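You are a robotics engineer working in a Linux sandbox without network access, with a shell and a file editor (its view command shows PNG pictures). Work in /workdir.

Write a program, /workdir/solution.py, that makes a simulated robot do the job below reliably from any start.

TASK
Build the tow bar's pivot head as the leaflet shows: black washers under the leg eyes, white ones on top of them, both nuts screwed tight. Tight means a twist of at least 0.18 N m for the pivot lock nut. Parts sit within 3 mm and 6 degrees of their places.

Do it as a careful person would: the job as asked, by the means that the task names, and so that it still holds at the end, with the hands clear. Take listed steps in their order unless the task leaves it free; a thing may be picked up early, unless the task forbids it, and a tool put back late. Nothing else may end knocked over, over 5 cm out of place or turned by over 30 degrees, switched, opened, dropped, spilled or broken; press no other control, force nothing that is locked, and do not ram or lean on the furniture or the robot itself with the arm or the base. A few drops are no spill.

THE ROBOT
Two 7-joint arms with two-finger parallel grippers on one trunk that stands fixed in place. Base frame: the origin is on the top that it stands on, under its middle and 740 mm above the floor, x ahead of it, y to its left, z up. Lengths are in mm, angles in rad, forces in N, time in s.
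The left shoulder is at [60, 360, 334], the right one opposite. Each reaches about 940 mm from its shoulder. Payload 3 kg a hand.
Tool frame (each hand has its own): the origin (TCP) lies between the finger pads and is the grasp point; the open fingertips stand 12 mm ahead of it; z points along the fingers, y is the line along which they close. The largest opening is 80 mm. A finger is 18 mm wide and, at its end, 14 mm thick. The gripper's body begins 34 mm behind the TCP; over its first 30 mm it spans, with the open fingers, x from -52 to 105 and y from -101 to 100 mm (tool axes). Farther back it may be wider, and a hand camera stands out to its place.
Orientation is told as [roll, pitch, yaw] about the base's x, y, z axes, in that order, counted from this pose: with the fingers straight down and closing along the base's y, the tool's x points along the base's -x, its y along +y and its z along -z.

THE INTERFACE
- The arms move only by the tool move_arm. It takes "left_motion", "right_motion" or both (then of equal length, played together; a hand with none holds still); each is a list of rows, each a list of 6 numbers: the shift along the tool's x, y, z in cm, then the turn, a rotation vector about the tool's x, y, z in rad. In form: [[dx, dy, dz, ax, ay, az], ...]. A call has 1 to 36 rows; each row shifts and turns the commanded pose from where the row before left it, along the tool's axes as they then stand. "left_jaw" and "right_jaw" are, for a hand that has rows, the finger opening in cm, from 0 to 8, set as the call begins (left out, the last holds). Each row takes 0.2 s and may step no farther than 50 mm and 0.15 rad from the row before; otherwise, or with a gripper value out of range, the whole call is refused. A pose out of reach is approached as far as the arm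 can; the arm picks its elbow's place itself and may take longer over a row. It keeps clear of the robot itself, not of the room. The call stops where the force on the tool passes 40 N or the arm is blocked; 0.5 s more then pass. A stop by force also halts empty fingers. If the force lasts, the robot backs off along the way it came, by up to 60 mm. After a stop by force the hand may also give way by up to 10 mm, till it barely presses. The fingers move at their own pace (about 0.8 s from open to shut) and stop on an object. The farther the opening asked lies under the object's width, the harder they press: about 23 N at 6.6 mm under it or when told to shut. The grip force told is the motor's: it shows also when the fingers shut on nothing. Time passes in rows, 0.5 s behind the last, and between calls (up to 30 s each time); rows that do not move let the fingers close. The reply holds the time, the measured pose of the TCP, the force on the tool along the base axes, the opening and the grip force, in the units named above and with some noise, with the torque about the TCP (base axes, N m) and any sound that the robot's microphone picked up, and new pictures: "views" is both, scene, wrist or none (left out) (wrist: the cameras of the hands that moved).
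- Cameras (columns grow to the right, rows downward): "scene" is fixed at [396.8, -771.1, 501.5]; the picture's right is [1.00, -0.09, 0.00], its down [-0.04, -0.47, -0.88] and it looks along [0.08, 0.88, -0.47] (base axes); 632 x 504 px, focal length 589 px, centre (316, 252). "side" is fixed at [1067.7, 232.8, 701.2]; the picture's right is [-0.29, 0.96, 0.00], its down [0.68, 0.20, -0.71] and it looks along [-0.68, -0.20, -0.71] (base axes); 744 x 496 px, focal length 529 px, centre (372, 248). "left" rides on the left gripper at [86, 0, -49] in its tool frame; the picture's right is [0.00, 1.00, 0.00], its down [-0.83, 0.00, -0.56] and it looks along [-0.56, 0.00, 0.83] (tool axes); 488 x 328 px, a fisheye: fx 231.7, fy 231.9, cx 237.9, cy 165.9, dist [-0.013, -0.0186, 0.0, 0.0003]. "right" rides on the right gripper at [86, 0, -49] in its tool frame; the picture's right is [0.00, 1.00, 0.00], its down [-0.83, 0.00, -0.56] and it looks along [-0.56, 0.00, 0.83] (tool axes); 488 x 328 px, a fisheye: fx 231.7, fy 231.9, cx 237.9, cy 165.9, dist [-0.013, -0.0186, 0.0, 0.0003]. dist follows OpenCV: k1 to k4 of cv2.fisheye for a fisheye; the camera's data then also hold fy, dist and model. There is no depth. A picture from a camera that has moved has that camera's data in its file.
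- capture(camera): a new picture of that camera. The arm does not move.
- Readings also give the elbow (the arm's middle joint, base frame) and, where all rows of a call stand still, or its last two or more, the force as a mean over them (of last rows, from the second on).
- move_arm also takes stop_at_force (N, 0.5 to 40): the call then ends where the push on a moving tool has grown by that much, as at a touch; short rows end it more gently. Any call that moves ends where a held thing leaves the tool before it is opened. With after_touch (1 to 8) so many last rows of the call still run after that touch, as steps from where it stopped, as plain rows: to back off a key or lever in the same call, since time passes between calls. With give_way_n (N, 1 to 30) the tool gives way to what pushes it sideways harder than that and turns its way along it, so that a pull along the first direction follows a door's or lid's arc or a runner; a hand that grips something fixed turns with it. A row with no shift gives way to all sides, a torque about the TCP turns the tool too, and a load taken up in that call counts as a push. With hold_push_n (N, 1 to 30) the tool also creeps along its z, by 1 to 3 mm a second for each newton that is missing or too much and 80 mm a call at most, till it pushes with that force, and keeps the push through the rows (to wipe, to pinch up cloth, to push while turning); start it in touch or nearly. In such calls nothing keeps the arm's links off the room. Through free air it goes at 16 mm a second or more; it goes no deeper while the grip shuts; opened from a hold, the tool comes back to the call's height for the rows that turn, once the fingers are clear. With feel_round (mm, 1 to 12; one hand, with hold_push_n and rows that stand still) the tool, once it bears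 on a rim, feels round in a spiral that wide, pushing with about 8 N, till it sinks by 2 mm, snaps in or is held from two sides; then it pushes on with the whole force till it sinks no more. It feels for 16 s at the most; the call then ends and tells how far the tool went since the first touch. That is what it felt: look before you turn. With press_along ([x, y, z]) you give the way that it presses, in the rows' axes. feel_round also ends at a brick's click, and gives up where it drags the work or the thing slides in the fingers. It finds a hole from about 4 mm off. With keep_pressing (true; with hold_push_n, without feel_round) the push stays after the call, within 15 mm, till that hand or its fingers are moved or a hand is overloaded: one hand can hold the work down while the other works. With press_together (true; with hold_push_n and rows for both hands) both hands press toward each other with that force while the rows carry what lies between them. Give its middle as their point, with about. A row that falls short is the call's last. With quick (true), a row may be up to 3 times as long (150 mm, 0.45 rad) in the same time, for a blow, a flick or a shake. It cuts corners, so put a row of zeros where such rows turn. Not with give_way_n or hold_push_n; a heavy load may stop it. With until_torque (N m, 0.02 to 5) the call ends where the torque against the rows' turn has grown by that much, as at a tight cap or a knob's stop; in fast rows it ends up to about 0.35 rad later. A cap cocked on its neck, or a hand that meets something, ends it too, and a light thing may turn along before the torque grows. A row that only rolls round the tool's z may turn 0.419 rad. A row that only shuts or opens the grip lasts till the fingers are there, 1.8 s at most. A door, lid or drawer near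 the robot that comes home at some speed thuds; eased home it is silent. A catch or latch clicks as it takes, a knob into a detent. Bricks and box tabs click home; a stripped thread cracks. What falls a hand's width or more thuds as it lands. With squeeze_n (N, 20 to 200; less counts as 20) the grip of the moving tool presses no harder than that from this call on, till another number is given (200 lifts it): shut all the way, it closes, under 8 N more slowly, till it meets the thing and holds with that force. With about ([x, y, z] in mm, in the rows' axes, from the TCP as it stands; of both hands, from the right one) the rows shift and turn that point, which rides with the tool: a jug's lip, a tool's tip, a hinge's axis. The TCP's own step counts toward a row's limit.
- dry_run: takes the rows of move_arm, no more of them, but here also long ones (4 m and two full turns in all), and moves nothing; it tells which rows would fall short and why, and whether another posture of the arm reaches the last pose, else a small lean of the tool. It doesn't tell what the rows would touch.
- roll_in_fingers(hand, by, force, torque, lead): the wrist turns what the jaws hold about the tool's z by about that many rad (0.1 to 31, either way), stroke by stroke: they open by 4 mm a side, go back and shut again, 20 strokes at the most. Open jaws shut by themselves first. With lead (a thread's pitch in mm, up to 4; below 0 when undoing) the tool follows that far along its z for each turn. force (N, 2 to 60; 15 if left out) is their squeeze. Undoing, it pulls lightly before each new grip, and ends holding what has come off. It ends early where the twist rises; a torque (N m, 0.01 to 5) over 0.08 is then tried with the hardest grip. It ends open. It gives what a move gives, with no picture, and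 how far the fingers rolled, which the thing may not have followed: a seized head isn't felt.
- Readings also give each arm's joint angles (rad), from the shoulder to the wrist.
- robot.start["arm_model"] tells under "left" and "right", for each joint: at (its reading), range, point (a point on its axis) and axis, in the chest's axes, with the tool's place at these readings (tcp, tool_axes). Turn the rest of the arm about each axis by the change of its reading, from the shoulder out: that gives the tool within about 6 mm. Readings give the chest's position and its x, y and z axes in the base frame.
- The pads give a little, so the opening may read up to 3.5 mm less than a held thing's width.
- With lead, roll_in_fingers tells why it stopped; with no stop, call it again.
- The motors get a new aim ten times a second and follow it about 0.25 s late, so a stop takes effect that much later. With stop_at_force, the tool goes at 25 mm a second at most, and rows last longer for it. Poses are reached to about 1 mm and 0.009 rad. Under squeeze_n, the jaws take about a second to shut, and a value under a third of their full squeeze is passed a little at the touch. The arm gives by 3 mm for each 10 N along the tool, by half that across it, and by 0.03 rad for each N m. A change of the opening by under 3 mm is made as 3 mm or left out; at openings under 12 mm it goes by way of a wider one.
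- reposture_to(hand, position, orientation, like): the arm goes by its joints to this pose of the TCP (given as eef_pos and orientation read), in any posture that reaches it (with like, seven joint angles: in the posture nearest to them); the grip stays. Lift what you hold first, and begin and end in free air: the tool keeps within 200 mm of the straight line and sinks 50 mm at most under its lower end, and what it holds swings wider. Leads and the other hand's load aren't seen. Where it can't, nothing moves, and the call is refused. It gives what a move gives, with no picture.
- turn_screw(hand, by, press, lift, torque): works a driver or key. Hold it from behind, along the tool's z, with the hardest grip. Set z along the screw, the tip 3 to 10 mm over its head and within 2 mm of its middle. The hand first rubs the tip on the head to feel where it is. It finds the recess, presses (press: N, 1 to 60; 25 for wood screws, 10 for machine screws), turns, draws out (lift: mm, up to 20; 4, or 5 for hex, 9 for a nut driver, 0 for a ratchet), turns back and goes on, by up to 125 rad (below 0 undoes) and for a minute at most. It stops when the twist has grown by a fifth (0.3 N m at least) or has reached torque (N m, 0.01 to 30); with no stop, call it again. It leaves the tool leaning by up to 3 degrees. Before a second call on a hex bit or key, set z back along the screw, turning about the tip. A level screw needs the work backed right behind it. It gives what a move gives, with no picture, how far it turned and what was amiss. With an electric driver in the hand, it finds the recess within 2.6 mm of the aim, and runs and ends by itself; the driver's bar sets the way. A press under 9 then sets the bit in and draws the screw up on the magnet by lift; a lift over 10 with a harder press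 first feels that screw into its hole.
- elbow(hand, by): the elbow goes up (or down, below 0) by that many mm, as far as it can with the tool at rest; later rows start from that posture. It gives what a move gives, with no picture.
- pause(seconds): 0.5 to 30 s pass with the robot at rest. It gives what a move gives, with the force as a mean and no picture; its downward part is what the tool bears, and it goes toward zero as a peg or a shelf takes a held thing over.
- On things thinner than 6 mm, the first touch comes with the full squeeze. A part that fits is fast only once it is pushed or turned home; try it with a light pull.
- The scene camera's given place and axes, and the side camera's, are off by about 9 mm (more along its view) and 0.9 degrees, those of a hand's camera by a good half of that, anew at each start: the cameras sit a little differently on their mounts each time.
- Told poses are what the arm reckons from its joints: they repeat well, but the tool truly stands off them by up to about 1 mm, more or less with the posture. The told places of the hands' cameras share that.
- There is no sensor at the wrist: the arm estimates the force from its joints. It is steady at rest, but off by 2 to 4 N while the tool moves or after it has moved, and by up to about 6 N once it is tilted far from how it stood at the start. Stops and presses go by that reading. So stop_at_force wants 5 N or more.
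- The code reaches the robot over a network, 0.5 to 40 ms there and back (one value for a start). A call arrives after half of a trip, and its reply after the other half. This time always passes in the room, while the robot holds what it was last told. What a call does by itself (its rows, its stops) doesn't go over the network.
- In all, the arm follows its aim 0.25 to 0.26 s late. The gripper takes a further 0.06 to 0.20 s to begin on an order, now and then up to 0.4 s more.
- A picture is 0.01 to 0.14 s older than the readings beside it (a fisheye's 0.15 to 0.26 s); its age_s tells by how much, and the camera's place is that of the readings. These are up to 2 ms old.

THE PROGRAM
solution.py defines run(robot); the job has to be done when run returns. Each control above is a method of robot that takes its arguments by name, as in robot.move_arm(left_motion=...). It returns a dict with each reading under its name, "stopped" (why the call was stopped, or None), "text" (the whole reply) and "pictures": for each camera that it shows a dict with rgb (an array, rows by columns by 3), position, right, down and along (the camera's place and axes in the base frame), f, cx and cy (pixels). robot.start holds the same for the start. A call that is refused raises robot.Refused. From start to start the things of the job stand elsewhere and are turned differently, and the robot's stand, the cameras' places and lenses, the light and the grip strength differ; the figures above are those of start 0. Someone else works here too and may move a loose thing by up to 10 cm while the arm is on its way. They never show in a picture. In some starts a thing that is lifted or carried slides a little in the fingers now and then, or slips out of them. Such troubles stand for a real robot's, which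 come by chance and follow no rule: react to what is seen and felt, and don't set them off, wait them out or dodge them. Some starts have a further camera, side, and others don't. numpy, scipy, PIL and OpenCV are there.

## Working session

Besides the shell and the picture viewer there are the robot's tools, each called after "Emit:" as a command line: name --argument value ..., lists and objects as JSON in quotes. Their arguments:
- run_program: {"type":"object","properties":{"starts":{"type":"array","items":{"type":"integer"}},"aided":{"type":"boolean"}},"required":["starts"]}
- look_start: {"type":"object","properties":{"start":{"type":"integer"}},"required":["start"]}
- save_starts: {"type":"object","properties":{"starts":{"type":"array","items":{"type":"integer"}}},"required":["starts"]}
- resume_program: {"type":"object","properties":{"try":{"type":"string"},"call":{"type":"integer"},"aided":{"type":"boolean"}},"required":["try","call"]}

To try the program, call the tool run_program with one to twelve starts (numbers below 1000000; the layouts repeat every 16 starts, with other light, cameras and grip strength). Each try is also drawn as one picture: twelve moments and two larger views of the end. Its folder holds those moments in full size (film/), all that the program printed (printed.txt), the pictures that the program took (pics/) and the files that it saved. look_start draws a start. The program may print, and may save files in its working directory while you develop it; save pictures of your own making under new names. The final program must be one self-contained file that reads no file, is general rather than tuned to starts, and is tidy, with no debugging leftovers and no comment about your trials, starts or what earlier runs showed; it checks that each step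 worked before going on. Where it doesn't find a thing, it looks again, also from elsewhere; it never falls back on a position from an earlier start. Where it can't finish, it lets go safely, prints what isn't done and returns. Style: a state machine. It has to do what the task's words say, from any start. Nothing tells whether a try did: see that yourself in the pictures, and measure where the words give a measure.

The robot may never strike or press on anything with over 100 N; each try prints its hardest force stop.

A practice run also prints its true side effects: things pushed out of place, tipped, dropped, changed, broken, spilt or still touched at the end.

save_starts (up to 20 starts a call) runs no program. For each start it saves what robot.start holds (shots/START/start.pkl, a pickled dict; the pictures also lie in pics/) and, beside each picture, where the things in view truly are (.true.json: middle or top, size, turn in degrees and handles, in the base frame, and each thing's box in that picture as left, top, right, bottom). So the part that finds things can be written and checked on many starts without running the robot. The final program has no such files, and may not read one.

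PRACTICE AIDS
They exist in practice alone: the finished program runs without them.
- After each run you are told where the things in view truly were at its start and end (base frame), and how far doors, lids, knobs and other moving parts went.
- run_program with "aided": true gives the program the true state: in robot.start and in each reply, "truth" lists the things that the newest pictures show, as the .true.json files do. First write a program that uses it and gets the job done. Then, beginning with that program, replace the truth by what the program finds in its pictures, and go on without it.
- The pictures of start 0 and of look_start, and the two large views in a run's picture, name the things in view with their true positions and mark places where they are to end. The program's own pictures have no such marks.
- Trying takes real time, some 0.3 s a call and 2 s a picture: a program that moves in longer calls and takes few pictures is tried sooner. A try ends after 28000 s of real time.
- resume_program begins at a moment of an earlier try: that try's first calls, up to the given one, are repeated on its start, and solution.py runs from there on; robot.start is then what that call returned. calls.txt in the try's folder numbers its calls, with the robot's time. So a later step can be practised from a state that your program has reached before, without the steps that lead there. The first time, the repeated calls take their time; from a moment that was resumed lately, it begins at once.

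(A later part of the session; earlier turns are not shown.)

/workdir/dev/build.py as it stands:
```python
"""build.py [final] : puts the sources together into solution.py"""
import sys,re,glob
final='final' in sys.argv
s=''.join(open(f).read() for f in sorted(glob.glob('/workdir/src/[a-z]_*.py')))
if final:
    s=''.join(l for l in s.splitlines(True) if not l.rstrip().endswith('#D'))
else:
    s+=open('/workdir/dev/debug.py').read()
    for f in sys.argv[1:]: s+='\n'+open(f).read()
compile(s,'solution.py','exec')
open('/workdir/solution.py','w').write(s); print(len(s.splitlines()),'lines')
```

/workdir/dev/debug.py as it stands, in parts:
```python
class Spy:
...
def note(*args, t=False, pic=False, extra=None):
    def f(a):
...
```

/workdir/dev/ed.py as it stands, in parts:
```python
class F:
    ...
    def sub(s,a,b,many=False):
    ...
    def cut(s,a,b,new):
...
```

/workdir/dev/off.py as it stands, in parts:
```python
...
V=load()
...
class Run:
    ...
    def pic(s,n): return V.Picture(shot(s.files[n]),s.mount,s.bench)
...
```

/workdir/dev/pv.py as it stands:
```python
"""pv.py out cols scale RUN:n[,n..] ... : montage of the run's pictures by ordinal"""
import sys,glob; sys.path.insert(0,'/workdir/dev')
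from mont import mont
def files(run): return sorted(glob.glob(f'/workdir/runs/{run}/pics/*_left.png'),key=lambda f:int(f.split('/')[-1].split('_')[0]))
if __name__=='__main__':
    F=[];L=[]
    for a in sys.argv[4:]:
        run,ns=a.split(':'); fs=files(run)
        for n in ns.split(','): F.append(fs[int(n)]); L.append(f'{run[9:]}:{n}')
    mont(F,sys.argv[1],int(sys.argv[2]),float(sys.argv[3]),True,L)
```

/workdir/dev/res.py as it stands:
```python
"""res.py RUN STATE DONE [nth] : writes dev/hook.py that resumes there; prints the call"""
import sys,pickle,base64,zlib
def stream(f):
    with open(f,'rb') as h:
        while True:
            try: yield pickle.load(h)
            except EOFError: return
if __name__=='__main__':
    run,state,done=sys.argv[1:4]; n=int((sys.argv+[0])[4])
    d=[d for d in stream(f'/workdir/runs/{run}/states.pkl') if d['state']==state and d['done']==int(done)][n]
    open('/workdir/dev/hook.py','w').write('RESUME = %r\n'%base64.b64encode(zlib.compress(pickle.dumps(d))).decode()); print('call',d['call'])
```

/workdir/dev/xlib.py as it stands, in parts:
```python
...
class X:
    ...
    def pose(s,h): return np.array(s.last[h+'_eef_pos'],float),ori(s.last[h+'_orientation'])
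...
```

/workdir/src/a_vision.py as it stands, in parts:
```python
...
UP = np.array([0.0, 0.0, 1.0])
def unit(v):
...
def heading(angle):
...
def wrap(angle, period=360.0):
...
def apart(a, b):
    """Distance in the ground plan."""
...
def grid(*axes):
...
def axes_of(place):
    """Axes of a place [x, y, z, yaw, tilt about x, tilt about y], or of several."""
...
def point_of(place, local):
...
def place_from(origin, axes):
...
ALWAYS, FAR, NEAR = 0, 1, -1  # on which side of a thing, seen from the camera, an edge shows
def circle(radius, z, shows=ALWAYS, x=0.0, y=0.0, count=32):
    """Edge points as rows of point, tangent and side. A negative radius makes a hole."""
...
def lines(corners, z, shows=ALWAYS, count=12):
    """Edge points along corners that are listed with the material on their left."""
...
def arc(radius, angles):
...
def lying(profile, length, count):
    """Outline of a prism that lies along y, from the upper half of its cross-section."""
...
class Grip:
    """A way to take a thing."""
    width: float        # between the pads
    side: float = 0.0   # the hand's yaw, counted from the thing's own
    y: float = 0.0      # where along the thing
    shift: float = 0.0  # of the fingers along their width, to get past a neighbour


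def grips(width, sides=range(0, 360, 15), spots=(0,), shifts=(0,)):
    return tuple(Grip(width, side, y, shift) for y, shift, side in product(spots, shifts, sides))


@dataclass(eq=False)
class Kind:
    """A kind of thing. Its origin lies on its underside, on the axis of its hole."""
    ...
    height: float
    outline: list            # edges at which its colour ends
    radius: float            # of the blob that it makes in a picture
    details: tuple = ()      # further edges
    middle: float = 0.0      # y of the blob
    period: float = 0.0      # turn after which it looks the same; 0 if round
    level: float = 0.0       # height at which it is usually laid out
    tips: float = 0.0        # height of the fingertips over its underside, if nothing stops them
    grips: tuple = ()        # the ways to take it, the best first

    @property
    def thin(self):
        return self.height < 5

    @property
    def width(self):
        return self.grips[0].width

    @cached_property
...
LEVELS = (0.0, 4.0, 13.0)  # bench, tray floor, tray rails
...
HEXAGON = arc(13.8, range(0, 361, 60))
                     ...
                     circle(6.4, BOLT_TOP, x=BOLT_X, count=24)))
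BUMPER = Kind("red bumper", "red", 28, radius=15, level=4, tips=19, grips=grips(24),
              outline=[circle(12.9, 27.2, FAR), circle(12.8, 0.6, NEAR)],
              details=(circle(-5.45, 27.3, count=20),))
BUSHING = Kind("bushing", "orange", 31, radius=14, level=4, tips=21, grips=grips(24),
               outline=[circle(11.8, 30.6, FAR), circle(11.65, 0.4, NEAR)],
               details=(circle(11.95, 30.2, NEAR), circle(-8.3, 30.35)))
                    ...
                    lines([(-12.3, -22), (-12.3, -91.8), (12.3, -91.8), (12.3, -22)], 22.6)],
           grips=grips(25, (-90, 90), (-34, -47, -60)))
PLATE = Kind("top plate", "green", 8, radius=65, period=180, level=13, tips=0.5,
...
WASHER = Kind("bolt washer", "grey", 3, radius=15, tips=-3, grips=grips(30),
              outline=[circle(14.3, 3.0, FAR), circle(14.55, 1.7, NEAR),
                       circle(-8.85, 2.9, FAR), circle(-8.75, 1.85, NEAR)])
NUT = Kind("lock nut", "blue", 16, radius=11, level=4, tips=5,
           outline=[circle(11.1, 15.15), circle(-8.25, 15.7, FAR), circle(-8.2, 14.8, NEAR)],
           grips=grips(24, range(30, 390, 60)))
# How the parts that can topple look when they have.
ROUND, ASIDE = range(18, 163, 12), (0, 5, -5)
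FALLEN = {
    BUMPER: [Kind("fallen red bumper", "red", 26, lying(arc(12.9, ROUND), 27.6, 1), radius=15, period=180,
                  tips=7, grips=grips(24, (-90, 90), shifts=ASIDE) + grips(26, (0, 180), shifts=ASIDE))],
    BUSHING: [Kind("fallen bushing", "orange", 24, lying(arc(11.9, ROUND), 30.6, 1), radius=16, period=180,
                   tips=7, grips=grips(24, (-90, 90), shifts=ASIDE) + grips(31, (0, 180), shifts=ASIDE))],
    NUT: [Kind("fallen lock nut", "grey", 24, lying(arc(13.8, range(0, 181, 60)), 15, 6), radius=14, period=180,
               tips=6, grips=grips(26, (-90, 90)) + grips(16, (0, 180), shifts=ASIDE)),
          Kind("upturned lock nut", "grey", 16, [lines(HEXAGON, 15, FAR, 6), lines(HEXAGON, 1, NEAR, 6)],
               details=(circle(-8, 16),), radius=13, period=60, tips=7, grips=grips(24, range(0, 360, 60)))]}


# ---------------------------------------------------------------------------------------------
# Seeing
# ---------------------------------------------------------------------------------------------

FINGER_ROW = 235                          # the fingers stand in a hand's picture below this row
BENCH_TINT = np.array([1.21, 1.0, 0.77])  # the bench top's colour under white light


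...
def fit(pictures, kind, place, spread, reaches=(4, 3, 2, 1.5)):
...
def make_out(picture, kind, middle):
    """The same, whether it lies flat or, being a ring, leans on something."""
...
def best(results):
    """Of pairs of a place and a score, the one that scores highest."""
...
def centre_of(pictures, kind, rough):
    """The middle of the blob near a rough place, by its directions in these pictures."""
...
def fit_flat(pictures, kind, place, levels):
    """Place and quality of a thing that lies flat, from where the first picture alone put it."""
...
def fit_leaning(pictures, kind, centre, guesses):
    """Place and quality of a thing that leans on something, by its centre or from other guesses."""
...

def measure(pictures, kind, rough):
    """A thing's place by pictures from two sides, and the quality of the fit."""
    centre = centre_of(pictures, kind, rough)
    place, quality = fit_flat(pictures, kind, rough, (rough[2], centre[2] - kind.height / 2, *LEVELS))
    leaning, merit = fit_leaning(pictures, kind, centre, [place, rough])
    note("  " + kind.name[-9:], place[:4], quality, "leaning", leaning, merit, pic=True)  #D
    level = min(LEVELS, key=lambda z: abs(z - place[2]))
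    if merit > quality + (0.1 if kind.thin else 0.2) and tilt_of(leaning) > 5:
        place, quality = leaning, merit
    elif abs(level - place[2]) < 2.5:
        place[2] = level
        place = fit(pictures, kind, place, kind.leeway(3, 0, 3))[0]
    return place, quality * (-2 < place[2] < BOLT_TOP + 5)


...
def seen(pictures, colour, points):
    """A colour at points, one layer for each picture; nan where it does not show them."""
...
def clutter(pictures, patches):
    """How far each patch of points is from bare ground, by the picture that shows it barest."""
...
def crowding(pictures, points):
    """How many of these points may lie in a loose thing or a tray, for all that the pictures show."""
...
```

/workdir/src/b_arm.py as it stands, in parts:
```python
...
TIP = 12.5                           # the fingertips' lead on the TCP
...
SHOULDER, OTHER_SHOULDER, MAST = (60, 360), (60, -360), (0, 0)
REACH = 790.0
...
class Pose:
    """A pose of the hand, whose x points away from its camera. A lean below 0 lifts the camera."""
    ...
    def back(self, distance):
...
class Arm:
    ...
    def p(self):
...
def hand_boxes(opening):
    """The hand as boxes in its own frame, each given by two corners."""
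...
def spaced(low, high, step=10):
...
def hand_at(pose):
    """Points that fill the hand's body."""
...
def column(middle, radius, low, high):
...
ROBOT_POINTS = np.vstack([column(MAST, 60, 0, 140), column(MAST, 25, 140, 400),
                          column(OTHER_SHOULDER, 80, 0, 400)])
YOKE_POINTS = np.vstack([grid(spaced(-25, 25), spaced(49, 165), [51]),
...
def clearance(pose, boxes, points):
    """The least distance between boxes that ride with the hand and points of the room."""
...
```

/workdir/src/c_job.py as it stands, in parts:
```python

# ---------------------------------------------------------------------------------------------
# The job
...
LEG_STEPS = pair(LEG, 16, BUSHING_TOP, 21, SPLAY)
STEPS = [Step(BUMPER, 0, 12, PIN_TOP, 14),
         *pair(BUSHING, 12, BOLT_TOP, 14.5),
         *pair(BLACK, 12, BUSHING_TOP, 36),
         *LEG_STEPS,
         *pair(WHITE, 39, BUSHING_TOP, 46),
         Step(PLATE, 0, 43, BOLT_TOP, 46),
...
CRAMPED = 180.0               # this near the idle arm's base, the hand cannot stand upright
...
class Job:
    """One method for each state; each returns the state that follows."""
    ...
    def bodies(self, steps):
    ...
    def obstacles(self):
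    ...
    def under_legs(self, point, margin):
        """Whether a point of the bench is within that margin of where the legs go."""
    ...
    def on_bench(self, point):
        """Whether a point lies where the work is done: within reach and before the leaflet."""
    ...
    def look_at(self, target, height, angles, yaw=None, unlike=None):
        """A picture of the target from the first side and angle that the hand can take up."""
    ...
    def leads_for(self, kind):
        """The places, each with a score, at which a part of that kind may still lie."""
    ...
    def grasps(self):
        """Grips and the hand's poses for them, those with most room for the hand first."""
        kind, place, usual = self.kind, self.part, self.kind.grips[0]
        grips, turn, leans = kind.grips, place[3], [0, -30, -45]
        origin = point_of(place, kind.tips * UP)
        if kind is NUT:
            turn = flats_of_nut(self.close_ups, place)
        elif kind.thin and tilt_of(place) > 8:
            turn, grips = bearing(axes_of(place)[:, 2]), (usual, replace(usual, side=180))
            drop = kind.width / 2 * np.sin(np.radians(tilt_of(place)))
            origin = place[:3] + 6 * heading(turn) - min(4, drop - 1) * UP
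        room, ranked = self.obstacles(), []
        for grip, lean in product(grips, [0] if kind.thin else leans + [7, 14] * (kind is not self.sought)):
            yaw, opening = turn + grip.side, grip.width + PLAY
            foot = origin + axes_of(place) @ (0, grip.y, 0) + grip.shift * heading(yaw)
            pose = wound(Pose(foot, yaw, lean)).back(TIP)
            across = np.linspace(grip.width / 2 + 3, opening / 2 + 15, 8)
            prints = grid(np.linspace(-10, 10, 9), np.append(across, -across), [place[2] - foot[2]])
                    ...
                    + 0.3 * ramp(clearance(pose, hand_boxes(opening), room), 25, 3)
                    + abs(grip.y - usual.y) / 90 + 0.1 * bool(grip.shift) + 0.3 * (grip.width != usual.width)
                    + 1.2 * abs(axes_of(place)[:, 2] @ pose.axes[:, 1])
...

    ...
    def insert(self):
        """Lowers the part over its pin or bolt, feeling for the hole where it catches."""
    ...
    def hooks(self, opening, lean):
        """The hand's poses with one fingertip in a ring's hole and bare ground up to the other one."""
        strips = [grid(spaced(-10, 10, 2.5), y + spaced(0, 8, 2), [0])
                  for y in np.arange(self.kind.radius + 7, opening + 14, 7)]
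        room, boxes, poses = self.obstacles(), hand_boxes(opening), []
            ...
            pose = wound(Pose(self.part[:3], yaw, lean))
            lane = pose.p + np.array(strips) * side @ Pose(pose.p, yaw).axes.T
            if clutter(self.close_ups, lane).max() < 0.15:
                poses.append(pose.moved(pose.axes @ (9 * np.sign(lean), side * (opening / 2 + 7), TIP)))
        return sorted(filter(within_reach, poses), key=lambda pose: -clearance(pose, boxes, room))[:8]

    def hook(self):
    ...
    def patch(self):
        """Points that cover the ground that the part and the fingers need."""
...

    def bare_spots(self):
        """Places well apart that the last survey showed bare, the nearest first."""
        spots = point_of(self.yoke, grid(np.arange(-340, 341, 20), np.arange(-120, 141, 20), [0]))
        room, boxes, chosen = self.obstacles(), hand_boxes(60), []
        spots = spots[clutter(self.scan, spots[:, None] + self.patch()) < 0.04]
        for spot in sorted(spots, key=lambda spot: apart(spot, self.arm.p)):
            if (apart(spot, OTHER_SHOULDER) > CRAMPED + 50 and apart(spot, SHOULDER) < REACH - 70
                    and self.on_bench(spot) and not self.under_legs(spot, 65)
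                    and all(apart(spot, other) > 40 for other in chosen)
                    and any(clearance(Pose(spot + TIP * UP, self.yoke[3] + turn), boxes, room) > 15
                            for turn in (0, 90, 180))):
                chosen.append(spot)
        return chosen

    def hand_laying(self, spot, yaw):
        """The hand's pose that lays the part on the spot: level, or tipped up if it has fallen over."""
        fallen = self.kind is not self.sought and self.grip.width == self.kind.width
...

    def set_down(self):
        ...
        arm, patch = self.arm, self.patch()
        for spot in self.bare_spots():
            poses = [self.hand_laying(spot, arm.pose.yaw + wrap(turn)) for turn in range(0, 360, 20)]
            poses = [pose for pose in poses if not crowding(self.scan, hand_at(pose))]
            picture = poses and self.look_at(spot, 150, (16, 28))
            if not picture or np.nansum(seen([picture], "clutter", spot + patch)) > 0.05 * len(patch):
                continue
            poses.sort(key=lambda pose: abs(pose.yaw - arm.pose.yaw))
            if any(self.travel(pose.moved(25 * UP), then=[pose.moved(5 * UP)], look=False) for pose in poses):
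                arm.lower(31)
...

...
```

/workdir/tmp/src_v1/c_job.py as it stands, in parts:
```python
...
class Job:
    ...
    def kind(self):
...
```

```bash
cd /workdir/dev; cat > e14.py <<'E'
from off import *
import sys
run,done,nth,pn=sys.argv[1],int(sys.argv[2]),int(sys.argv[3]),int(sys.argv[4])
r=Run(run); d=[d for d in r.states if d['state']=='GRASP' and d['done']==done][nth]
K={k.name:k for k in [s.kind for s in V.STEPS]+[f for v in V.FALLEN.values() for f in v]}
J=V.Job.__new__(V.Job); J.__dict__.update(d); J.kind=K[d['kind']]; J.sought=K[d['sought']]; J.close_ups=[r.pic(pn-1),r.pic(pn)]; J.scan=[]
J.arm=types.SimpleNamespace(pose=V.Pose(*d['arm'][0]))
print(J.kind.name,J.part.round(1),'local',((J.part[:3]-J.yoke[:3])@V.axes_of(J.yoke)).round(1), 'yaw',J.part[3]-J.yoke[3])
room=J.obstacles()
out=[(round(min(V.clearance(q,V.hand_boxes(g.width+V.PLAY),room) for q in (p,p.back(35))),1),round(V.wrap(p.yaw-J.yoke[3])),p.lean,round(p.p[2]),g.width) for g,p in J.grasps()]
print(sorted(out)[::-1][:8])
E
python3 e14.py 032_start40 2 -1 83;python3 e14.py 032_start38 0 1 23; python3 e14.py 032_start44 0 1 23; python3 pv.py ../tmp/m.png 3 1 032_start40:82,83 032_start38:23 032_start44:23,71,75
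```

```text
bushing [428.9  -8.   13.    0.    0.    0. ] local [ 9.1 22.  13. ] yaw -48.18755112990377
[(2.2, 87, -30, 45, 24), (0.9, 87, 0, 46, 24), (0.9, -93, 0, 46, 24), (0.6, 102, -30, 45, 24), (0.5, 102, 0, 46, 24), (0.5, -78, 0, 46, 24), (0.0, 177, 0, 46, 24), (0.0, 177, -30, 45, 24)]
fallen red bumper [386.8 -34.2  13.  112.1   0.    0. ] local [-23.5  30.1  13. ] yaw 64.13542233039293
[(0.0, 154, 14, 32, 24), (0.0, 154, 14, 32, 24), (0.0, 154, 14, 32, 24), (0.0, 154, 7, 32, 24), (0.0, 154, 7, 32, 24), (0.0, 154, 7, 32, 24), (0.0, 154, 0, 32, 24), (0.0, 154, 0, 32, 24)]
fallen red bumper [426.  -37.8  13.  108.3   0.    0. ] local [-17.7  23.3  13. ] yaw 47.13227421345211
[(0.0, 137, 14, 32, 24), (0.0, 137, 14, 32, 24), (0.0, 137, 14, 32, 24), (0.0, 137, 7, 32, 24), (0.0, 137, 7, 32, 24), (0.0, 137, 7, 32, 24), (0.0, 137, 0, 32, 24), (0.0, 137, 0, 32, 24)]
```

View /workdir/tmp/m.png

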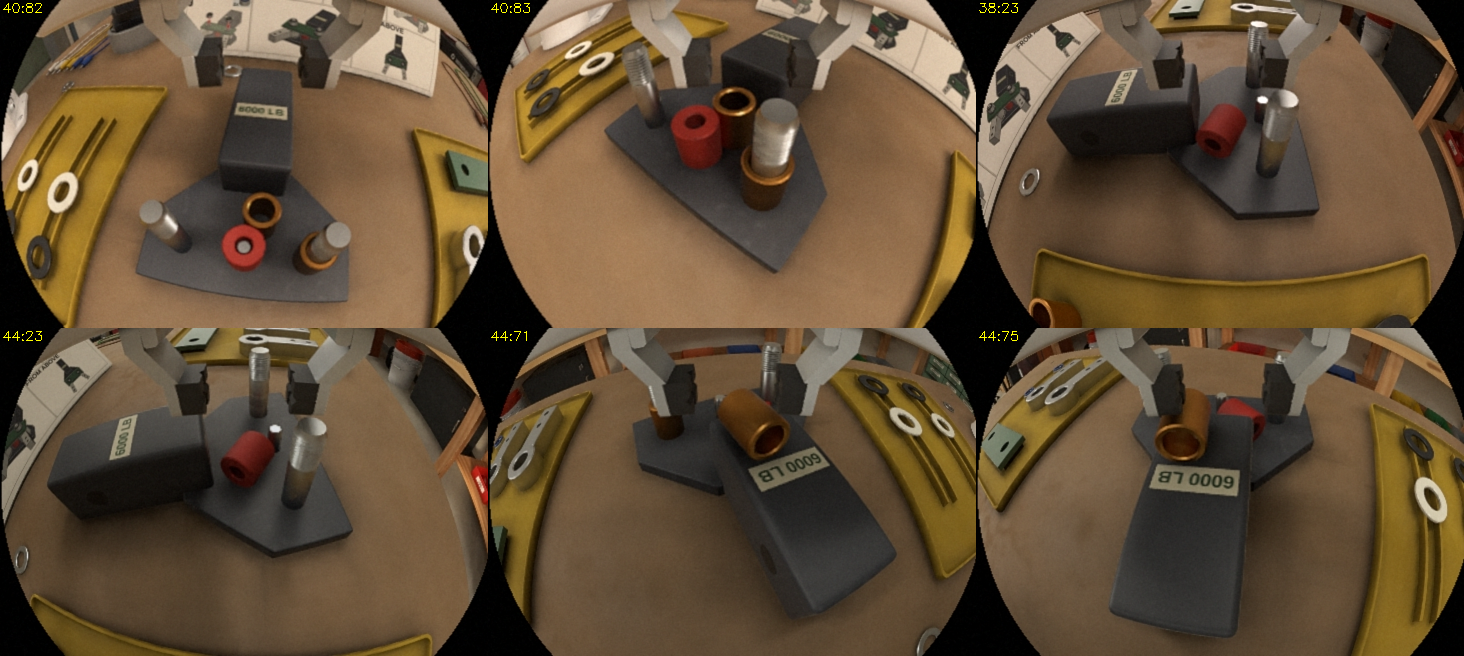

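```bash
cd /workdir; for a in "38 4 4" "38 6 6" "38 8 8" "38 13 13" "44 6 6" "44 8 8" "40 9 9"; do set -- $a; echo "== $1 $2"; python3 dev/lg.py 032_start$1 $2 $3 | grep -v '^$' | sed -E 's/\|ab [^|]*//; s/\|dn [^|]*//' | cut -c1-260 | grep -A3 DROP | head -6; done
```

```text
== 38 4
CHO4#367|[(0.48,355,-219)]|[354 -220 12]1.49p94|gr 45.20 [0 0 -10 75]|DROP black thrust washer [381 -119 92] REC|[380 -119 93] 0 SEA| p97
CHO4#391|[(0.44,365,-113)]|[364 -113 11]1.08~[365 -113 8 0 6 -7]1.30p99 HOO|touch [381 -128 23] -135 -35 30 [0 0 -1] [1 0 3]|shut [-1 -1] [-2 -1 7] 0 REC|[380 -129 46] 0 SEA| p101
CHO4#412|[(0.38,373,-118)]|[371 -120]0.76~[373 -117 7 0 12 -12]1.22p103 HOO|touch [389 -132 22] -135 -35 30 [0 -1] [-1 0 6]|shut [-1 -1 -1] [-1 1 4] 0 REC|[388 -133 45] 0 SEA| p105
CHO4#431|[(0.34,390,-116)]|[388 -120 2]1.01~[386 -120 7 0 16 -11]1.33p107 HOO|touch [403 -134 22] -130 -35 30 [0 0 2] [0 2 1]|shut [0 0 2] [0 2] 0 REC|[404 -134 49] 0 SEA| p109
== 38 6
== 38 8
== 38 13
CHO13#1807|[(0.46,542,79)]|[541 78 1]1.70p473|[538 76 -8 155]0.64~[543 86 4 154 60 -24]0.91p473|[542 80 5 18]0.79~[533 74 0 17 -12 34]0.92p473|gr 23.40 [0 0 -18 144]|DROP lock nut [412 -50 102] REC|[412 -51 102] 0 SEA| p476
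CHO13#1833|[(0.15,568,3)]|[568 4 13]0.23p478|[576 1 -1 60]0.98p478|[578 2 -4 34]0.71~[570 3 11 35 27 15]0.81p478|[578 3 4]0.39p480|[575 0 7 61]0.88~[572 -4 12 61 -4 4]1.05p480|[577 2 3 33]0.66p480|[565 -7]0.24p482|[574 0 3 60]0.94p482|[573 3 6 61]0.65p482
CHO13#1845|[(0.13,549,16)]|[538 22 15]0.24p484|[559 6 4 60]0.75~[560 7 6 60 6 -6]0.87p484|[552 12 12 32]0.51p484
CHO13#1849|[(0.13,526,24)]|[504 20 38]0.20p486|[525 26 1 59]0.64~[533 24 8 61 5 -19]0.99p486|[526 26 13 21]0.55p486|[508 14 58]0.23p488|[535 23 2 61]0.89p488|[545 19 0 32]0.58p488|[525 15 -4]0.20p490|[525 27 11 148]0.50~[523 19 16 148 -42 12]0.65p490|[532 18 3
== 44 6
CHO6#576|[(0.9,630,187)]|[629 187 3 47]1.79p182|gr 25.80 [-33 0 -27 90]|DROP leg eye [569 53 110]|!! 590 heard: thud REC|[570 53 110] 0 SEA| p185
CHO6#599|[(0.54,525,98)]|[526 98 0 45]1.52p187
CHO6#603|[(0.36,246,-232)]|[238 -231 -6 150]1.00p189
CHO6#607|[(0.35,300,-166)]|[301 -167 -6 299]0.95p191
== 44 8
CHO8#763|[(1.1,381,121)]|[381 122]1.93p248|gr 43.80 [0 0 -13 120]|!! 780 move_arm the held thing left the tool|DROP white thrust washer [385 106 96] REC|[385 106 96] 0 SEA| p251
CHO8#790|[(0.97,383,120)]|[383 120]1.95p253|gr 43.80 [-1 -1 -13 120]|!! 807 move_arm the held thing left the tool SET REC|[428 -57 96] 23.10 the held thing left the tool SEA| p257
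CHO8#814|[(0.68,525,92)]|[526 97 19]1.28p259|gr 45.60 [0 0 -10 75]|ih [0] 0.23|ih [1 0 0 0 -2 6] 0.35|ih [1 0 0 0 0 26] 0.48 SET|set down [461 100] [458 105 34] -53.98 20.66 True
CHO8#834|[(1.1,460,102)]|[459 105 20]1.20p264|gr 45.60 [0 0 -11 45]|ih [0 0 0 0 -1 -2] 0.28|ih [1 0 1 0 -3 5] 0.41|ih [2 0 -2 0 2 10] 0.50 SET|!! 854 move_arm the held thing left the tool REC|[472 116 100] 22.20 the held thing left the tool SEA| p269
== 40 9
CHO9#827|[(0.39,570,252)]|[570 252 12 45]1.43p231|gr 49.90 [1 0 -14 -1 -1]|DROP top plate [526 154 98] REC|[526 154 98] 0 SEA| p234
CHO9#852|[(0.47,524,153)]|[524 154 12 46]1.25~[524 154 11 46 2 -1]1.47p236|gr 49.80 [0 -1 -13 -1]|DROP top plate [454 -4 96] REC|[454 -4 96] 0 SEA| p239
CHO9#878|[(0.05,514,260)]
SUR9#878|SHORT [4 -6 5] 0.02 {}|no survey from 330 -90
CHO9#898|[(0.06,501,4)]|none 0.01 p250
```

```bash
cd /workdir; python3 dev/lg.py 032_start38 6 8 | grep -v '^$' | cut -c1-330 | head -12; python3 dev/pv.py tmp/m.png 3 1 032_start38:99,296,476 032_start44:187,259,269 032_start40:238,239,250
```

```text
CHO6#563|[(0.4,303,-165)]|[302 -166 -6 331]1.08p136
CHO6#567|[(0.35,245,-233)]|[238 -230 -6 309]1.06p138
CHO6#571|[(0.14,390,-119)]|[395 -110 -1 205]0.49p140
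CHO6#575|[(0.12,636,81)]
SUR6#575
CHO6#595|[(0.36,308,-159)]|[302 -166 -7 331]1.02p152
CHO6#599|[(0.33,243,-230)]|[238 -230 -6 296]1.14p154
CHO6#606|[(0.22,389,-129)]|[395 -116 -4 203]0.60p156
CHO6#610|[(0.16,489,37)]|[488 38 2 64]0.90~[484 31 6 64 -20 11]1.41p158
CHO6#614|[(0.09,270,80)]|[278 70 13 48]0.35p160
CHO6#618|[(0.08,550,3)]|[547 0 1 233]0.35p162
CHO6#622|[(0.05,152,-300)]
```

View /workdir/tmp/m.png

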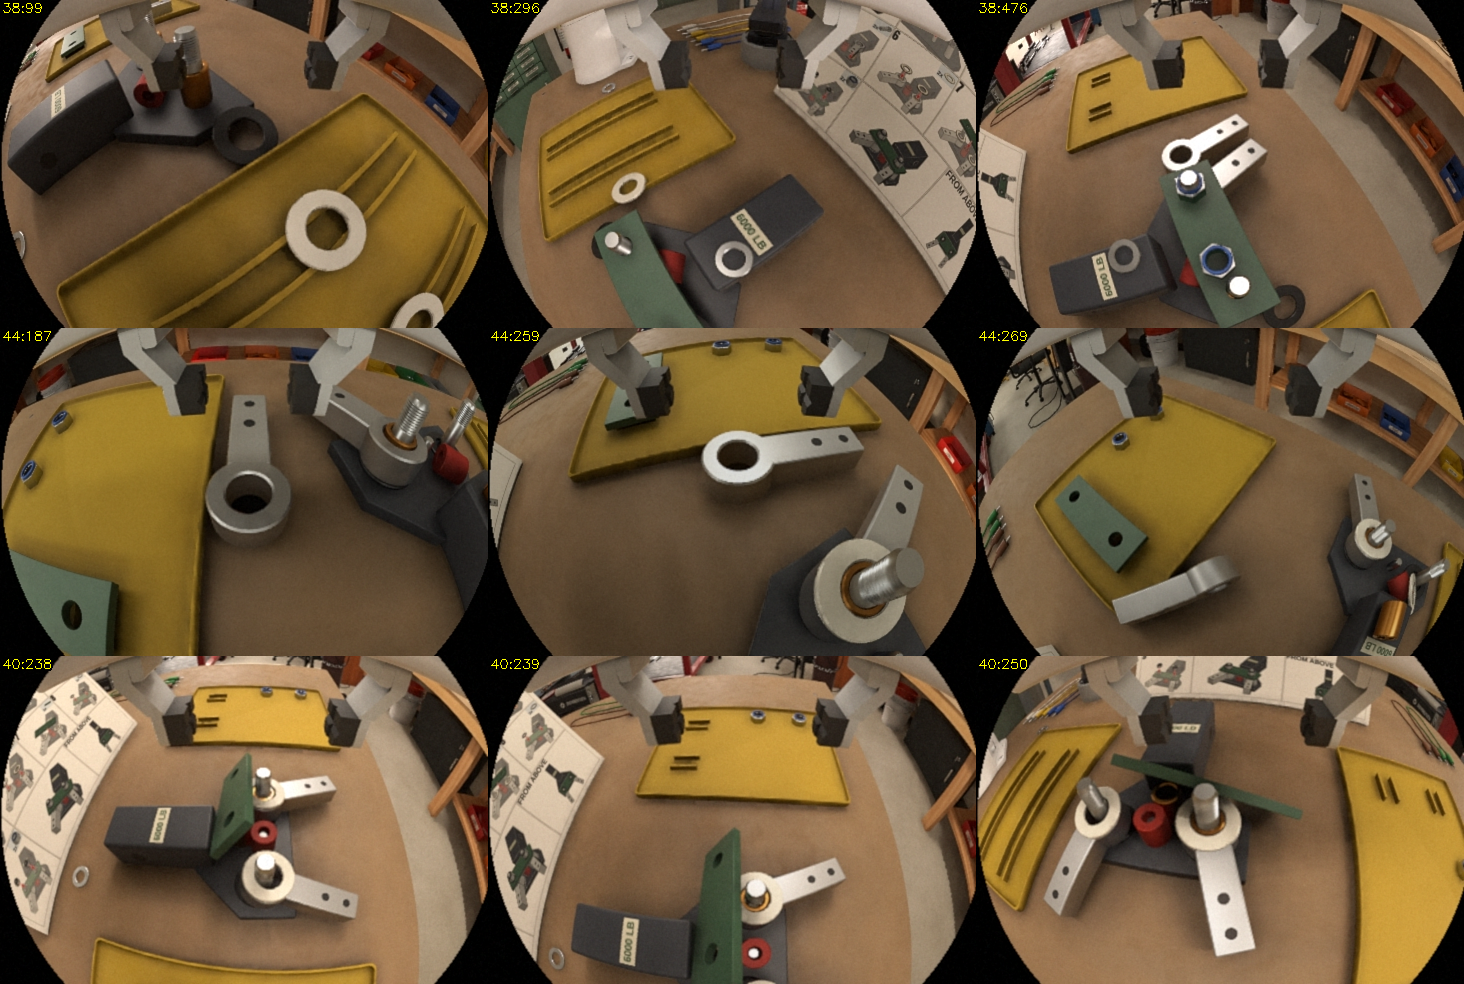

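```bash
cd /workdir; cp -r src tmp/src_v3; cat > tmp/p1.py <<'E'
import sys; sys.path.insert(0,'dev')
from ed import F
with F('src/a_vision.py') as f:
    f.sub('''    shift: float = 0.0  # of the fingers along their width, to get past a neighbour


def grips(width, sides=range(0, 360, 15), spots=(0,), shifts=(0,)):
    return tuple(Grip(width, side, y, shift) for y, shift, side in product(spots, shifts, sides))
''','''    shift: float = 0.0  # of the fingers along their width, to get past a neighbour
    rise: float = 0.0   # of the fingers over their usual height, to keep the hand off a bolt


def grips(width, sides=range(0, 360, 15), spots=(0,), shifts=(0,), rises=(0,)):
    return tuple(Grip(width, side, y, shift, rise) for rise, y, shift, side in product(rises, spots, shifts, sides))
''')
    f.sub('''    grips: tuple = ()        # the ways to take it, the best first
''','''    grips: tuple = ()        # the ways to take it, the best first
    lies: bool = False       # on its side, so that it looks the same when rolled about its y
''')
    f.sub('radius=15, level=4, tips=19, grips=grips(24),','radius=15, level=4, tips=19, grips=grips(24, rises=(0, 3)),')
    f.sub('radius=14, level=4, tips=21, grips=grips(24),','radius=14, level=4, tips=21, grips=grips(24, rises=(0, 4)),')
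    f.sub('grips=grips(25, (-90, 90), (-34, -47, -60)))','grips=grips(25, (-90, 90), (-34, -47, -60)) + grips(45, [*range(-45, 46, 15), *range(135, 226, 15)]))')
    f.cut('ROUND, ASIDE =','# ------------','''ROUND, ASIDE = range(18, 163, 12), (0, 5, -5)


def toppled(name, colour, height, profile, length, count=1):
    """A part that lies on its side, to be taken across or by its ends."""
    ways = grips(24, (-90, 90), shifts=ASIDE) + grips(length, (0, 180), shifts=ASIDE, rises=(0, 6, height - 13))
    return Kind(name, colour, height, lying(profile, length, count), radius=15, period=180, tips=7, grips=ways,
                lies=True)


FALLEN = {
    BUMPER: [toppled("fallen red bumper", "red", 26, arc(12.9, ROUND), 27.6)],
    BUSHING: [toppled("fallen bushing", "orange", 24, arc(11.9, ROUND), 30.6)],
    NUT: [toppled("fallen lock nut", "grey", 24, arc(13.8, range(0, 181, 60)), 15, 6),
          Kind("upturned lock nut", "grey", 16, [lines(HEXAGON, 15, FAR, 6), lines(HEXAGON, 1, NEAR, 6)],
               details=(circle(-8, 16),), radius=13, period=60, tips=7, grips=grips(24, range(0, 360, 60)))]}


''')
    f.sub('''def measure(pictures, kind, rough):
    """A thing's place by pictures from two sides, and the quality of the fit."""
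    centre = centre_of(pictures, kind, rough)
    place, quality = fit_flat(pictures, kind, rough, (rough[2], centre[2] - kind.height / 2, *LEVELS))
    leaning, merit = fit_leaning(pictures, kind, centre, [place, rough])
''','''def unrolled(kind, place):
    """The same place of a thing that lies on its side, with no roll about its length."""
    along = axes_of(place)[:, 1]
    across = unit(np.cross(along, UP))
    axes = np.column_stack([across, along, np.cross(across, along)])
    return place_from(point_of(place, kind.height / 2 * UP) - kind.height / 2 * axes[:, 2], axes)


def measure(pictures, kind, rough):
    """A thing's place by pictures from two sides, and the quality of the fit."""
    centre = centre_of(pictures, kind, rough)
    raised = make_out(pictures[0], kind, centre - kind.height / 2 * UP)[0]
    place, quality = best([fit_flat(pictures, kind, rough, (rough[2], raised[2], *LEVELS)),
                           fit_flat(pictures, kind, raised, [raised[2]])])
    leaning, merit = fit_leaning(pictures, kind, centre, [place, rough])
    if kind.lies:
        leaning = unrolled(kind, leaning)
''')
with F('src/b_arm.py') as f:
    f.sub('column(OTHER_SHOULDER, 80, 0, 400)','column(OTHER_SHOULDER, 58, 0, 400)')
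with F('src/c_job.py') as f:
    f.sub('''            foot = origin + axes_of(place) @ (0, grip.y, 0) + grip.shift * heading(yaw)
''','''            foot = origin + axes_of(place) @ (0, grip.y, grip.rise) + grip.shift * heading(yaw)
''')
    f.sub('+ 0.1 * bool(grip.shift) + 0.3 * (grip.width != usual.width)','+ 0.1 * bool(grip.shift) + grip.rise / 15 + 0.4 * (grip.width != usual.width)')
    f.sub('''        return sorted(filter(within_reach, poses), key=lambda pose: -clearance(pose, boxes, room))[:8]
''','''        return sorted(filter(within_reach, poses), key=lambda pose: -clearance(pose, boxes, room))[:20]
''')
    f.sub("if clutter(self.close_ups, lane).max() < 0.15:","if clutter(self.close_ups, lane).max() < 0.12:")
    f.sub("for y in np.arange(self.kind.radius + 7, opening + 14, 7)]","for y in np.arange(self.kind.radius + 7, opening + 8, 7)]")
    f.sub("grid(spaced(-10, 10, 2.5), y + spaced(0, 8, 2), [0])","grid(np.sign(lean) * spaced(-10, 4, 2), y + spaced(0, 8, 2), [0])")
    f.sub("lane = pose.p + np.array(strips) * side @ Pose(pose.p, yaw).axes.T","lane = pose.p + np.array(strips) * (1, side, 1) @ Pose(pose.p, yaw).axes.T")
    f.cut('    def bare_spots(self):','    def hand_laying','''    def bare_spots(self):
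        """Places well apart that the last survey showed bare, the roomiest and nearest first."""
        spots = point_of(self.yoke, grid(np.arange(-340, 341, 20), np.arange(-140, 141, 20), [0]))
        room, boxes, chosen = self.obstacles(), hand_boxes(60), []
        spots = spots[clutter(self.scan, spots[:, None] + self.patch()) < 0.04]
        around = clutter(self.scan, spots[:, None] + grid(spaced(-80, 80, 5), spaced(-80, 80, 5), [0]))
        for spot in spots[np.argsort(around + np.linalg.norm(spots - self.arm.p, axis=1) / 4000)]:
            if (apart(spot, OTHER_SHOULDER) > CRAMPED + 50 and apart(spot, SHOULDER) < REACH - 70
                    and self.on_bench(spot) and all(apart(spot, other) > 40 for other in chosen)
                    and not (LEG_STEPS[0] in STEPS[:self.done + 1] and self.under_legs(spot, 65))
                    and any(clearance(Pose(spot + TIP * UP, self.yoke[3] + turn), boxes, room) > 15
                            for turn in (0, 90, 180))):
                chosen.append(spot)
        return chosen

''')
    f.sub('''        for spot in self.bare_spots():
            poses = [self.hand_laying(spot, arm.pose.yaw + wrap(turn)) for turn in range(0, 360, 20)]
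            poses = [pose for pose in poses if not crowding(self.scan, hand_at(pose))]
            picture = poses and self.look_at(spot, 150, (16, 28))
            if not picture or np.nansum(seen([picture], "clutter", spot + patch)) > 0.05 * len(patch):
                continue
            poses.sort(key=lambda pose: abs(pose.yaw - arm.pose.yaw))
''','''        for allowed, spot in product((0, 6, 40), self.bare_spots()[:8]):
            picture = self.look_at(spot, 150, (16, 28))
            if not picture or np.nansum(seen([picture], "clutter", spot + patch)) > 0.05 * len(patch):
                continue
            poses = [self.hand_laying(spot, arm.pose.yaw + turn) for turn in sorted(range(-180, 180, 15), key=abs)]
            note("  spot", spot, [crowding([picture, *self.scan], hand_at(pose)) for pose in poses])  #D
            poses = [pose for pose in poses if crowding([picture, *self.scan], hand_at(pose)) <= allowed]
''')
E
python3 tmp/p1.py; cat dev/ed.py; cat > dev/t_hook.py <<'E'

_choose, _carry = Job.choose, Job.carry
def choose(self):
    if self.done == 0:
        self.done = 10; self.bodies = lambda steps: Job.bodies(self, steps if steps is LEG_STEPS else [])
        L = self.leads_for(WASHER); far = min((l for l in L if l[1] > 0.3), key=lambda l: apart(l[0], OTHER_SHOULDER))
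        self.leads[WASHER] = [l for l in L if apart(l[0], far[0]) < 30]
    if self.tries["find the next part"] >= 2: return None
    return _choose(self)
def carry(self): print("GOT IT"); return None
Job.choose, Job.carry = choose, carry
E
python3 dev/build.py dev/t_hook.py
```

```text
class F:
    def __init__(s,p): s.p='/workdir/'+p; s.s=open(s.p).read()
    def __enter__(s): return s
    def __exit__(s,t,*a):
        if t is None: open(s.p,'w').write(s.s)
    def sub(s,a,b,many=False):
        assert a in s.s,('missing',a)
        assert many or s.s.count(a)==1,('many',a)
        s.s=s.s.replace(a,b)
    def cut(s,a,b,new):
        i=s.s.index(a); j=s.s.index(b,i); s.s=s.s[:i]+new+s.s[j:]
1679 lines
```

Emit:
run_program --starts '[38,44]'

```text
start 38: the program crashed; ended at 51 s after 34 calls; force stops 0; side effects: none; picture: runs/034_start38/film.png
truly, at the start (base frame, mm): tow bar yoke middle [374.0, 8.0, 37.0], turned 48.0 degrees; pivot bushing middle [134.0, -148.0, 20.0], turned 45.0 degrees; black thrust washer middle [290.0, -283.0, 15.0], turned 45.0 degrees; leg eye middle [614.0, 110.0, 16.0], turned 45.0 degrees; white thrust washer middle [237.0, -230.0, 15.0], turned 45.0 degrees; pivot bolt washer middle [142.0, -276.0, 2.0], turned 73.0 degrees; pivot bushing middle [219.0, -64.0, 20.0], turned 45.0 degrees; black thrust washer middle [354.0, -219.0, 15.0], turned 45.0 degrees; leg eye middle [668.0, 164.0, 16.0], turned 45.0 degrees; white thrust washer middle [301.0, -166.0, 15.0], turned 45.0 degrees; pivot bolt washer middle [231.0, 68.0, 2.0], turned -83.0 degrees; leg bumper middle [177.0, -106.0, 18.0], turned 45.0 degrees; yoke top plate middle [569.0, 251.0, 17.0], turned 45.0 degrees; pivot lock nut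 middle [749.0, 176.0, 12.0], turned 45.0 degrees; pivot lock nut middle [696.0, 229.0, 12.0], turned 45.0 degrees; pivot leg tray middle [629.0, 191.0, 7.0], turned 45.0 degrees
truly, at the end (base frame, mm): tow bar yoke middle [374.0, 8.0, 37.0], turned 48.0 degrees; pivot bushing middle [134.0, -148.0, 20.0], turned 45.0 degrees; black thrust washer middle [290.0, -283.0, 15.0], turned 45.0 degrees; leg eye middle [614.0, 110.0, 16.0], turned 45.0 degrees; white thrust washer middle [237.0, -230.0, 15.0], turned 45.0 degrees; pivot bolt washer middle [142.0, -276.0, 2.0], turned 73.0 degrees; pivot bushing middle [219.0, -64.0, 20.0], turned 45.0 degrees; black thrust washer middle [354.0, -219.0, 15.0], turned 45.0 degrees; leg eye middle [668.0, 164.0, 16.0], turned 45.0 degrees; white thrust washer middle [301.0, -166.0, 15.0], turned 45.0 degrees; pivot bolt washer middle [231.0, 68.0, 2.0], turned -83.0 degrees; leg bumper middle [177.0, -106.0, 18.0], turned 45.0 degrees; yoke top plate middle [569.0, 251.0, 17.0], turned 45.0 degrees; pivot lock nut middle [749.0, 176.0, 12.0], turned 45.0 degrees; pivot lock nut middle [696.0, 229.0, 12.0], turned 45.0 degrees; pivot washer tray middle [255.0, -184.0, 7.0], turned 45.0 degrees
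Traceback (most recent call last):
  File "solution.py", line 1601, in run
    Job(robot).run()
    ~~~~~~~~~~~~~~^^
  File "solution.py", line 927, in run
    state = watch(self, state)  #D
  File "solution.py", line 1666, in watch
    with open("states.pkl", "ab") as f: pickle.dump(d, f)
                                        ~~~~~~~~~~~^^^^^^
AttributeError: Can't get local object 'choose.<locals>.<lambda>'

start 44: the program crashed; ended at 50 s after 34 calls; force stops 0; side effects: none; picture: runs/034_start44/film.png
truly, at the start (base frame, mm): tow bar yoke middle [396.0, -1.0, 37.0], turned 61.0 degrees; pivot bushing middle [134.0, -148.0, 20.0], turned 45.0 degrees; black thrust washer middle [290.0, -283.0, 15.0], turned 45.0 degrees; leg eye middle [614.0, 110.0, 16.0], turned 45.0 degrees; white thrust washer middle [237.0, -230.0, 15.0], turned 45.0 degrees; pivot bolt washer middle [195.0, -379.0, 2.0], turned -44.0 degrees; pivot bushing middle [219.0, -64.0, 20.0], turned 45.0 degrees; black thrust washer middle [354.0, -219.0, 15.0], turned 45.0 degrees; leg eye middle [668.0, 164.0, 16.0], turned 45.0 degrees; white thrust washer middle [301.0, -166.0, 15.0], turned 45.0 degrees; pivot bolt washer middle [209.0, 39.0, 2.0], turned -80.0 degrees; leg bumper middle [177.0, -106.0, 18.0], turned 45.0 degrees; yoke top plate middle [569.0, 251.0, 17.0], turned 45.0 degrees; pivot lock nut middle [749.0, 176.0, 12.0], turned 45.0 degrees; pivot lock nut middle [696.0, 229.0, 12.0], turned 45.0 degrees; pivot leg tray middle [629.0, 191.0, 7.0], turned 45.0 degrees
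truly, at the end (base frame, mm): tow bar yoke middle [396.0, -1.0, 37.0], turned 61.0 degrees; pivot bushing middle [134.0, -148.0, 20.0], turned 45.0 degrees; black thrust washer middle [290.0, -283.0, 15.0], turned 45.0 degrees; leg eye middle [614.0, 110.0, 16.0], turned 45.0 degrees; white thrust washer middle [237.0, -230.0, 15.0], turned 45.0 degrees; pivot bolt washer middle [195.0, -379.0, 2.0], turned -44.0 degrees; pivot bushing middle [219.0, -64.0, 20.0], turned 45.0 degrees; black thrust washer middle [354.0, -219.0, 15.0], turned 45.0 degrees; leg eye middle [668.0, 164.0, 16.0], turned 45.0 degrees; white thrust washer middle [301.0, -166.0, 15.0], turned 45.0 degrees; pivot bolt washer middle [209.0, 39.0, 2.0], turned -80.0 degrees; leg bumper middle [177.0, -106.0, 18.0], turned 45.0 degrees; yoke top plate middle [569.0, 251.0, 17.0], turned 45.0 degrees; pivot lock nut middle [749.0, 176.0, 12.0], turned 45.0 degrees; pivot lock nut middle [696.0, 229.0, 12.0], turned 45.0 degrees; pivot washer tray middle [255.0, -184.0, 7.0], turned 45.0 degrees
Traceback (most recent call last):
  File "solution.py", line 1601, in run
    Job(robot).run()
    ~~~~~~~~~~~~~~^^
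  File "solution.py", line 927, in run
    state = watch(self, state)  #D
  File "solution.py", line 1666, in watch
    with open("states.pkl", "ab") as f: pickle.dump(d, f)
                                        ~~~~~~~~~~~^^^^^^
AttributeError: Can't get local object 'choose.<locals>.<lambda>'
```

```bash
cd /workdir; cat > dev/t_hook.py <<'E'

_choose, _bodies = Job.choose, Job.bodies
def bodies(self, steps): return _bodies(self, steps if steps is LEG_STEPS else [])
def choose(self):
    if self.done == 0:
        self.done = 10
        L = self.leads_for(WASHER); far = min((l for l in L if l[1] > 0.3), key=lambda l: apart(l[0], OTHER_SHOULDER))
        self.leads[WASHER] = [l for l in L if apart(l[0], far[0]) < 30]
    self.leads[WASHER] = [l for l in self.leads_for(WASHER) if l[0][1] < -200 or l[1] > 1]
    if not self.leads[WASHER]: return None
    return _choose(self)
def carry(self): print("GOT IT"); return None
Job.choose, Job.carry, Job.bodies = choose, carry, bodies
E
python3 dev/build.py dev/t_hook.py
```

```text
1681 lines
```

Emit:
run_program --starts '[38,44]'

```text
start 38: the program ran to its end; ended at 65 s after 187 calls; force stops 0; side effects: none; picture: runs/035_start38/film.png
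truly, at the start (base frame, mm): tow bar yoke middle [374.0, 8.0, 37.0], turned 48.0 degrees; pivot bushing middle [134.0, -148.0, 20.0], turned 45.0 degrees; black thrust washer middle [290.0, -283.0, 15.0], turned 45.0 degrees; leg eye middle [614.0, 110.0, 16.0], turned 45.0 degrees; white thrust washer middle [237.0, -230.0, 15.0], turned 45.0 degrees; pivot bolt washer middle [142.0, -276.0, 2.0], turned 73.0 degrees; pivot bushing middle [219.0, -64.0, 20.0], turned 45.0 degrees; black thrust washer middle [354.0, -219.0, 15.0], turned 45.0 degrees; leg eye middle [668.0, 164.0, 16.0], turned 45.0 degrees; white thrust washer middle [301.0, -166.0, 15.0], turned 45.0 degrees; pivot bolt washer middle [231.0, 68.0, 2.0], turned -83.0 degrees; leg bumper middle [177.0, -106.0, 18.0], turned 45.0 degrees; yoke top plate middle [569.0, 251.0, 17.0], turned 45.0 degrees; pivot lock nut middle [749.0, 176.0, 12.0], turned 45.0 degrees; pivot lock nut middle [696.0, 229.0, 12.0], turned 45.0 degrees; pivot leg tray middle [629.0, 191.0, 7.0], turned 45.0 degrees
truly, at the end (base frame, mm): tow bar yoke middle [374.0, 8.0, 37.0], turned 48.0 degrees; pivot bushing middle [134.0, -148.0, 20.0], turned 45.0 degrees; black thrust washer middle [290.0, -283.0, 15.0], turned 45.0 degrees; leg eye middle [614.0, 110.0, 16.0], turned 45.0 degrees; white thrust washer middle [237.0, -230.0, 15.0], turned 45.0 degrees; pivot bolt washer middle [142.0, -276.0, 2.0], turned 73.0 degrees; pivot bushing middle [219.0, -64.0, 20.0], turned 45.0 degrees; black thrust washer middle [354.0, -219.0, 15.0], turned 45.0 degrees; leg eye middle [668.0, 164.0, 16.0], turned 45.0 degrees; white thrust washer middle [301.0, -166.0, 15.0], turned 45.0 degrees; pivot bolt washer middle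 [231.0, 68.0, 2.0], turned -83.0 degrees; leg bumper middle [177.0, -106.0, 18.0], turned 45.0 degrees; yoke top plate middle [569.0, 251.0, 17.0], turned 45.0 degrees; pivot lock nut middle [749.0, 176.0, 12.0], turned 45.0 degrees; pivot lock nut middle [696.0, 229.0, 12.0], turned 45.0 degrees; pivot washer tray middle [255.0, -184.0, 7.0], turned 45.0 degrees

start 44: the program ran to its end; ended at 130 s after 384 calls; force stops 0; side effects: pv washer0 is still touched; picture: runs/035_start44/film.png
truly, at the start (base frame, mm): tow bar yoke middle [396.0, -1.0, 37.0], turned 61.0 degrees; pivot bushing middle [134.0, -148.0, 20.0], turned 45.0 degrees; black thrust washer middle [290.0, -283.0, 15.0], turned 45.0 degrees; leg eye middle [614.0, 110.0, 16.0], turned 45.0 degrees; white thrust washer middle [237.0, -230.0, 15.0], turned 45.0 degrees; pivot bolt washer middle [195.0, -379.0, 2.0], turned -44.0 degrees; pivot bushing middle [219.0, -64.0, 20.0], turned 45.0 degrees; black thrust washer middle [354.0, -219.0, 15.0], turned 45.0 degrees; leg eye middle [668.0, 164.0, 16.0], turned 45.0 degrees; white thrust washer middle [301.0, -166.0, 15.0], turned 45.0 degrees; pivot bolt washer middle [209.0, 39.0, 2.0], turned -80.0 degrees; leg bumper middle [177.0, -106.0, 18.0], turned 45.0 degrees; yoke top plate middle [569.0, 251.0, 17.0], turned 45.0 degrees; pivot lock nut middle [749.0, 176.0, 12.0], turned 45.0 degrees; pivot lock nut middle [696.0, 229.0, 12.0], turned 45.0 degrees; pivot leg tray middle [629.0, 191.0, 7.0], turned 45.0 degrees
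truly, at the end (base frame, mm): tow bar yoke middle [396.0, -1.0, 37.0], turned 61.0 degrees; pivot bushing middle [134.0, -148.0, 20.0], turned 45.0 degrees; black thrust washer middle [290.0, -283.0, 15.0], turned 45.0 degrees; leg eye middle [614.0, 110.0, 16.0], turned 45.0 degrees; white thrust washer middle [237.0, -230.0, 15.0], turned 45.0 degrees; pivot bolt washer middle [389.0, 140.0, 17.0], turned -50.0 degrees; pivot bushing middle [219.0, -64.0, 20.0], turned 45.0 degrees; black thrust washer middle [354.0, -219.0, 15.0], turned 45.0 degrees; leg eye middle [668.0, 164.0, 16.0], turned 45.0 degrees; white thrust washer middle [301.0, -166.0, 15.0], turned 45.0 degrees; pivot bolt washer middle [209.0, 39.0, 2.0], turned -80.0 degrees; leg bumper middle [177.0, -106.0, 18.0], turned 45.0 degrees; yoke top plate middle [569.0, 251.0, 17.0], turned 45.0 degrees; pivot lock nut middle [749.0, 176.0, 12.0], turned 45.0 degrees; pivot lock nut middle [696.0, 229.0, 12.0], turned 45.0 degrees; pivot head leaflet middle [198.0, 250.0, 133.0], turned 43.0 degrees
GOT IT
```

```bash
cd /workdir; for s in 38 44; do python3 dev/lg.py 035_start$s | cut -c1-700|head -14; done
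```

```text
SUR0#2
CHO0#34|[(0.67,143,-277)]|[143 -276]1.84p18 HOO
CHO10#187

SUR0#2
CHO0#34|[(0.55,196,-378)]|[196 -378 1]1.68p18 HOO|touch [207 -397 15] 25 -45 30.30 [0] [0 0 5]|shut [1 -1] [2 -2 5] 5.10 SET|spot [390 139] [0 1 0 2 0 11 1 18 3 20 2 13 0 3 0 3 0 2 1 7 14 14 21 17]|set down [390 139] [398 128 15] 25 -44.86 True
CHO10#369|[(1.1,391,139)]|[390 140]1.56p21|ab [390 140 10] -90 0  0.95 p22|dn 3.3T|gr 28.50 [0 0 -13 90]
```

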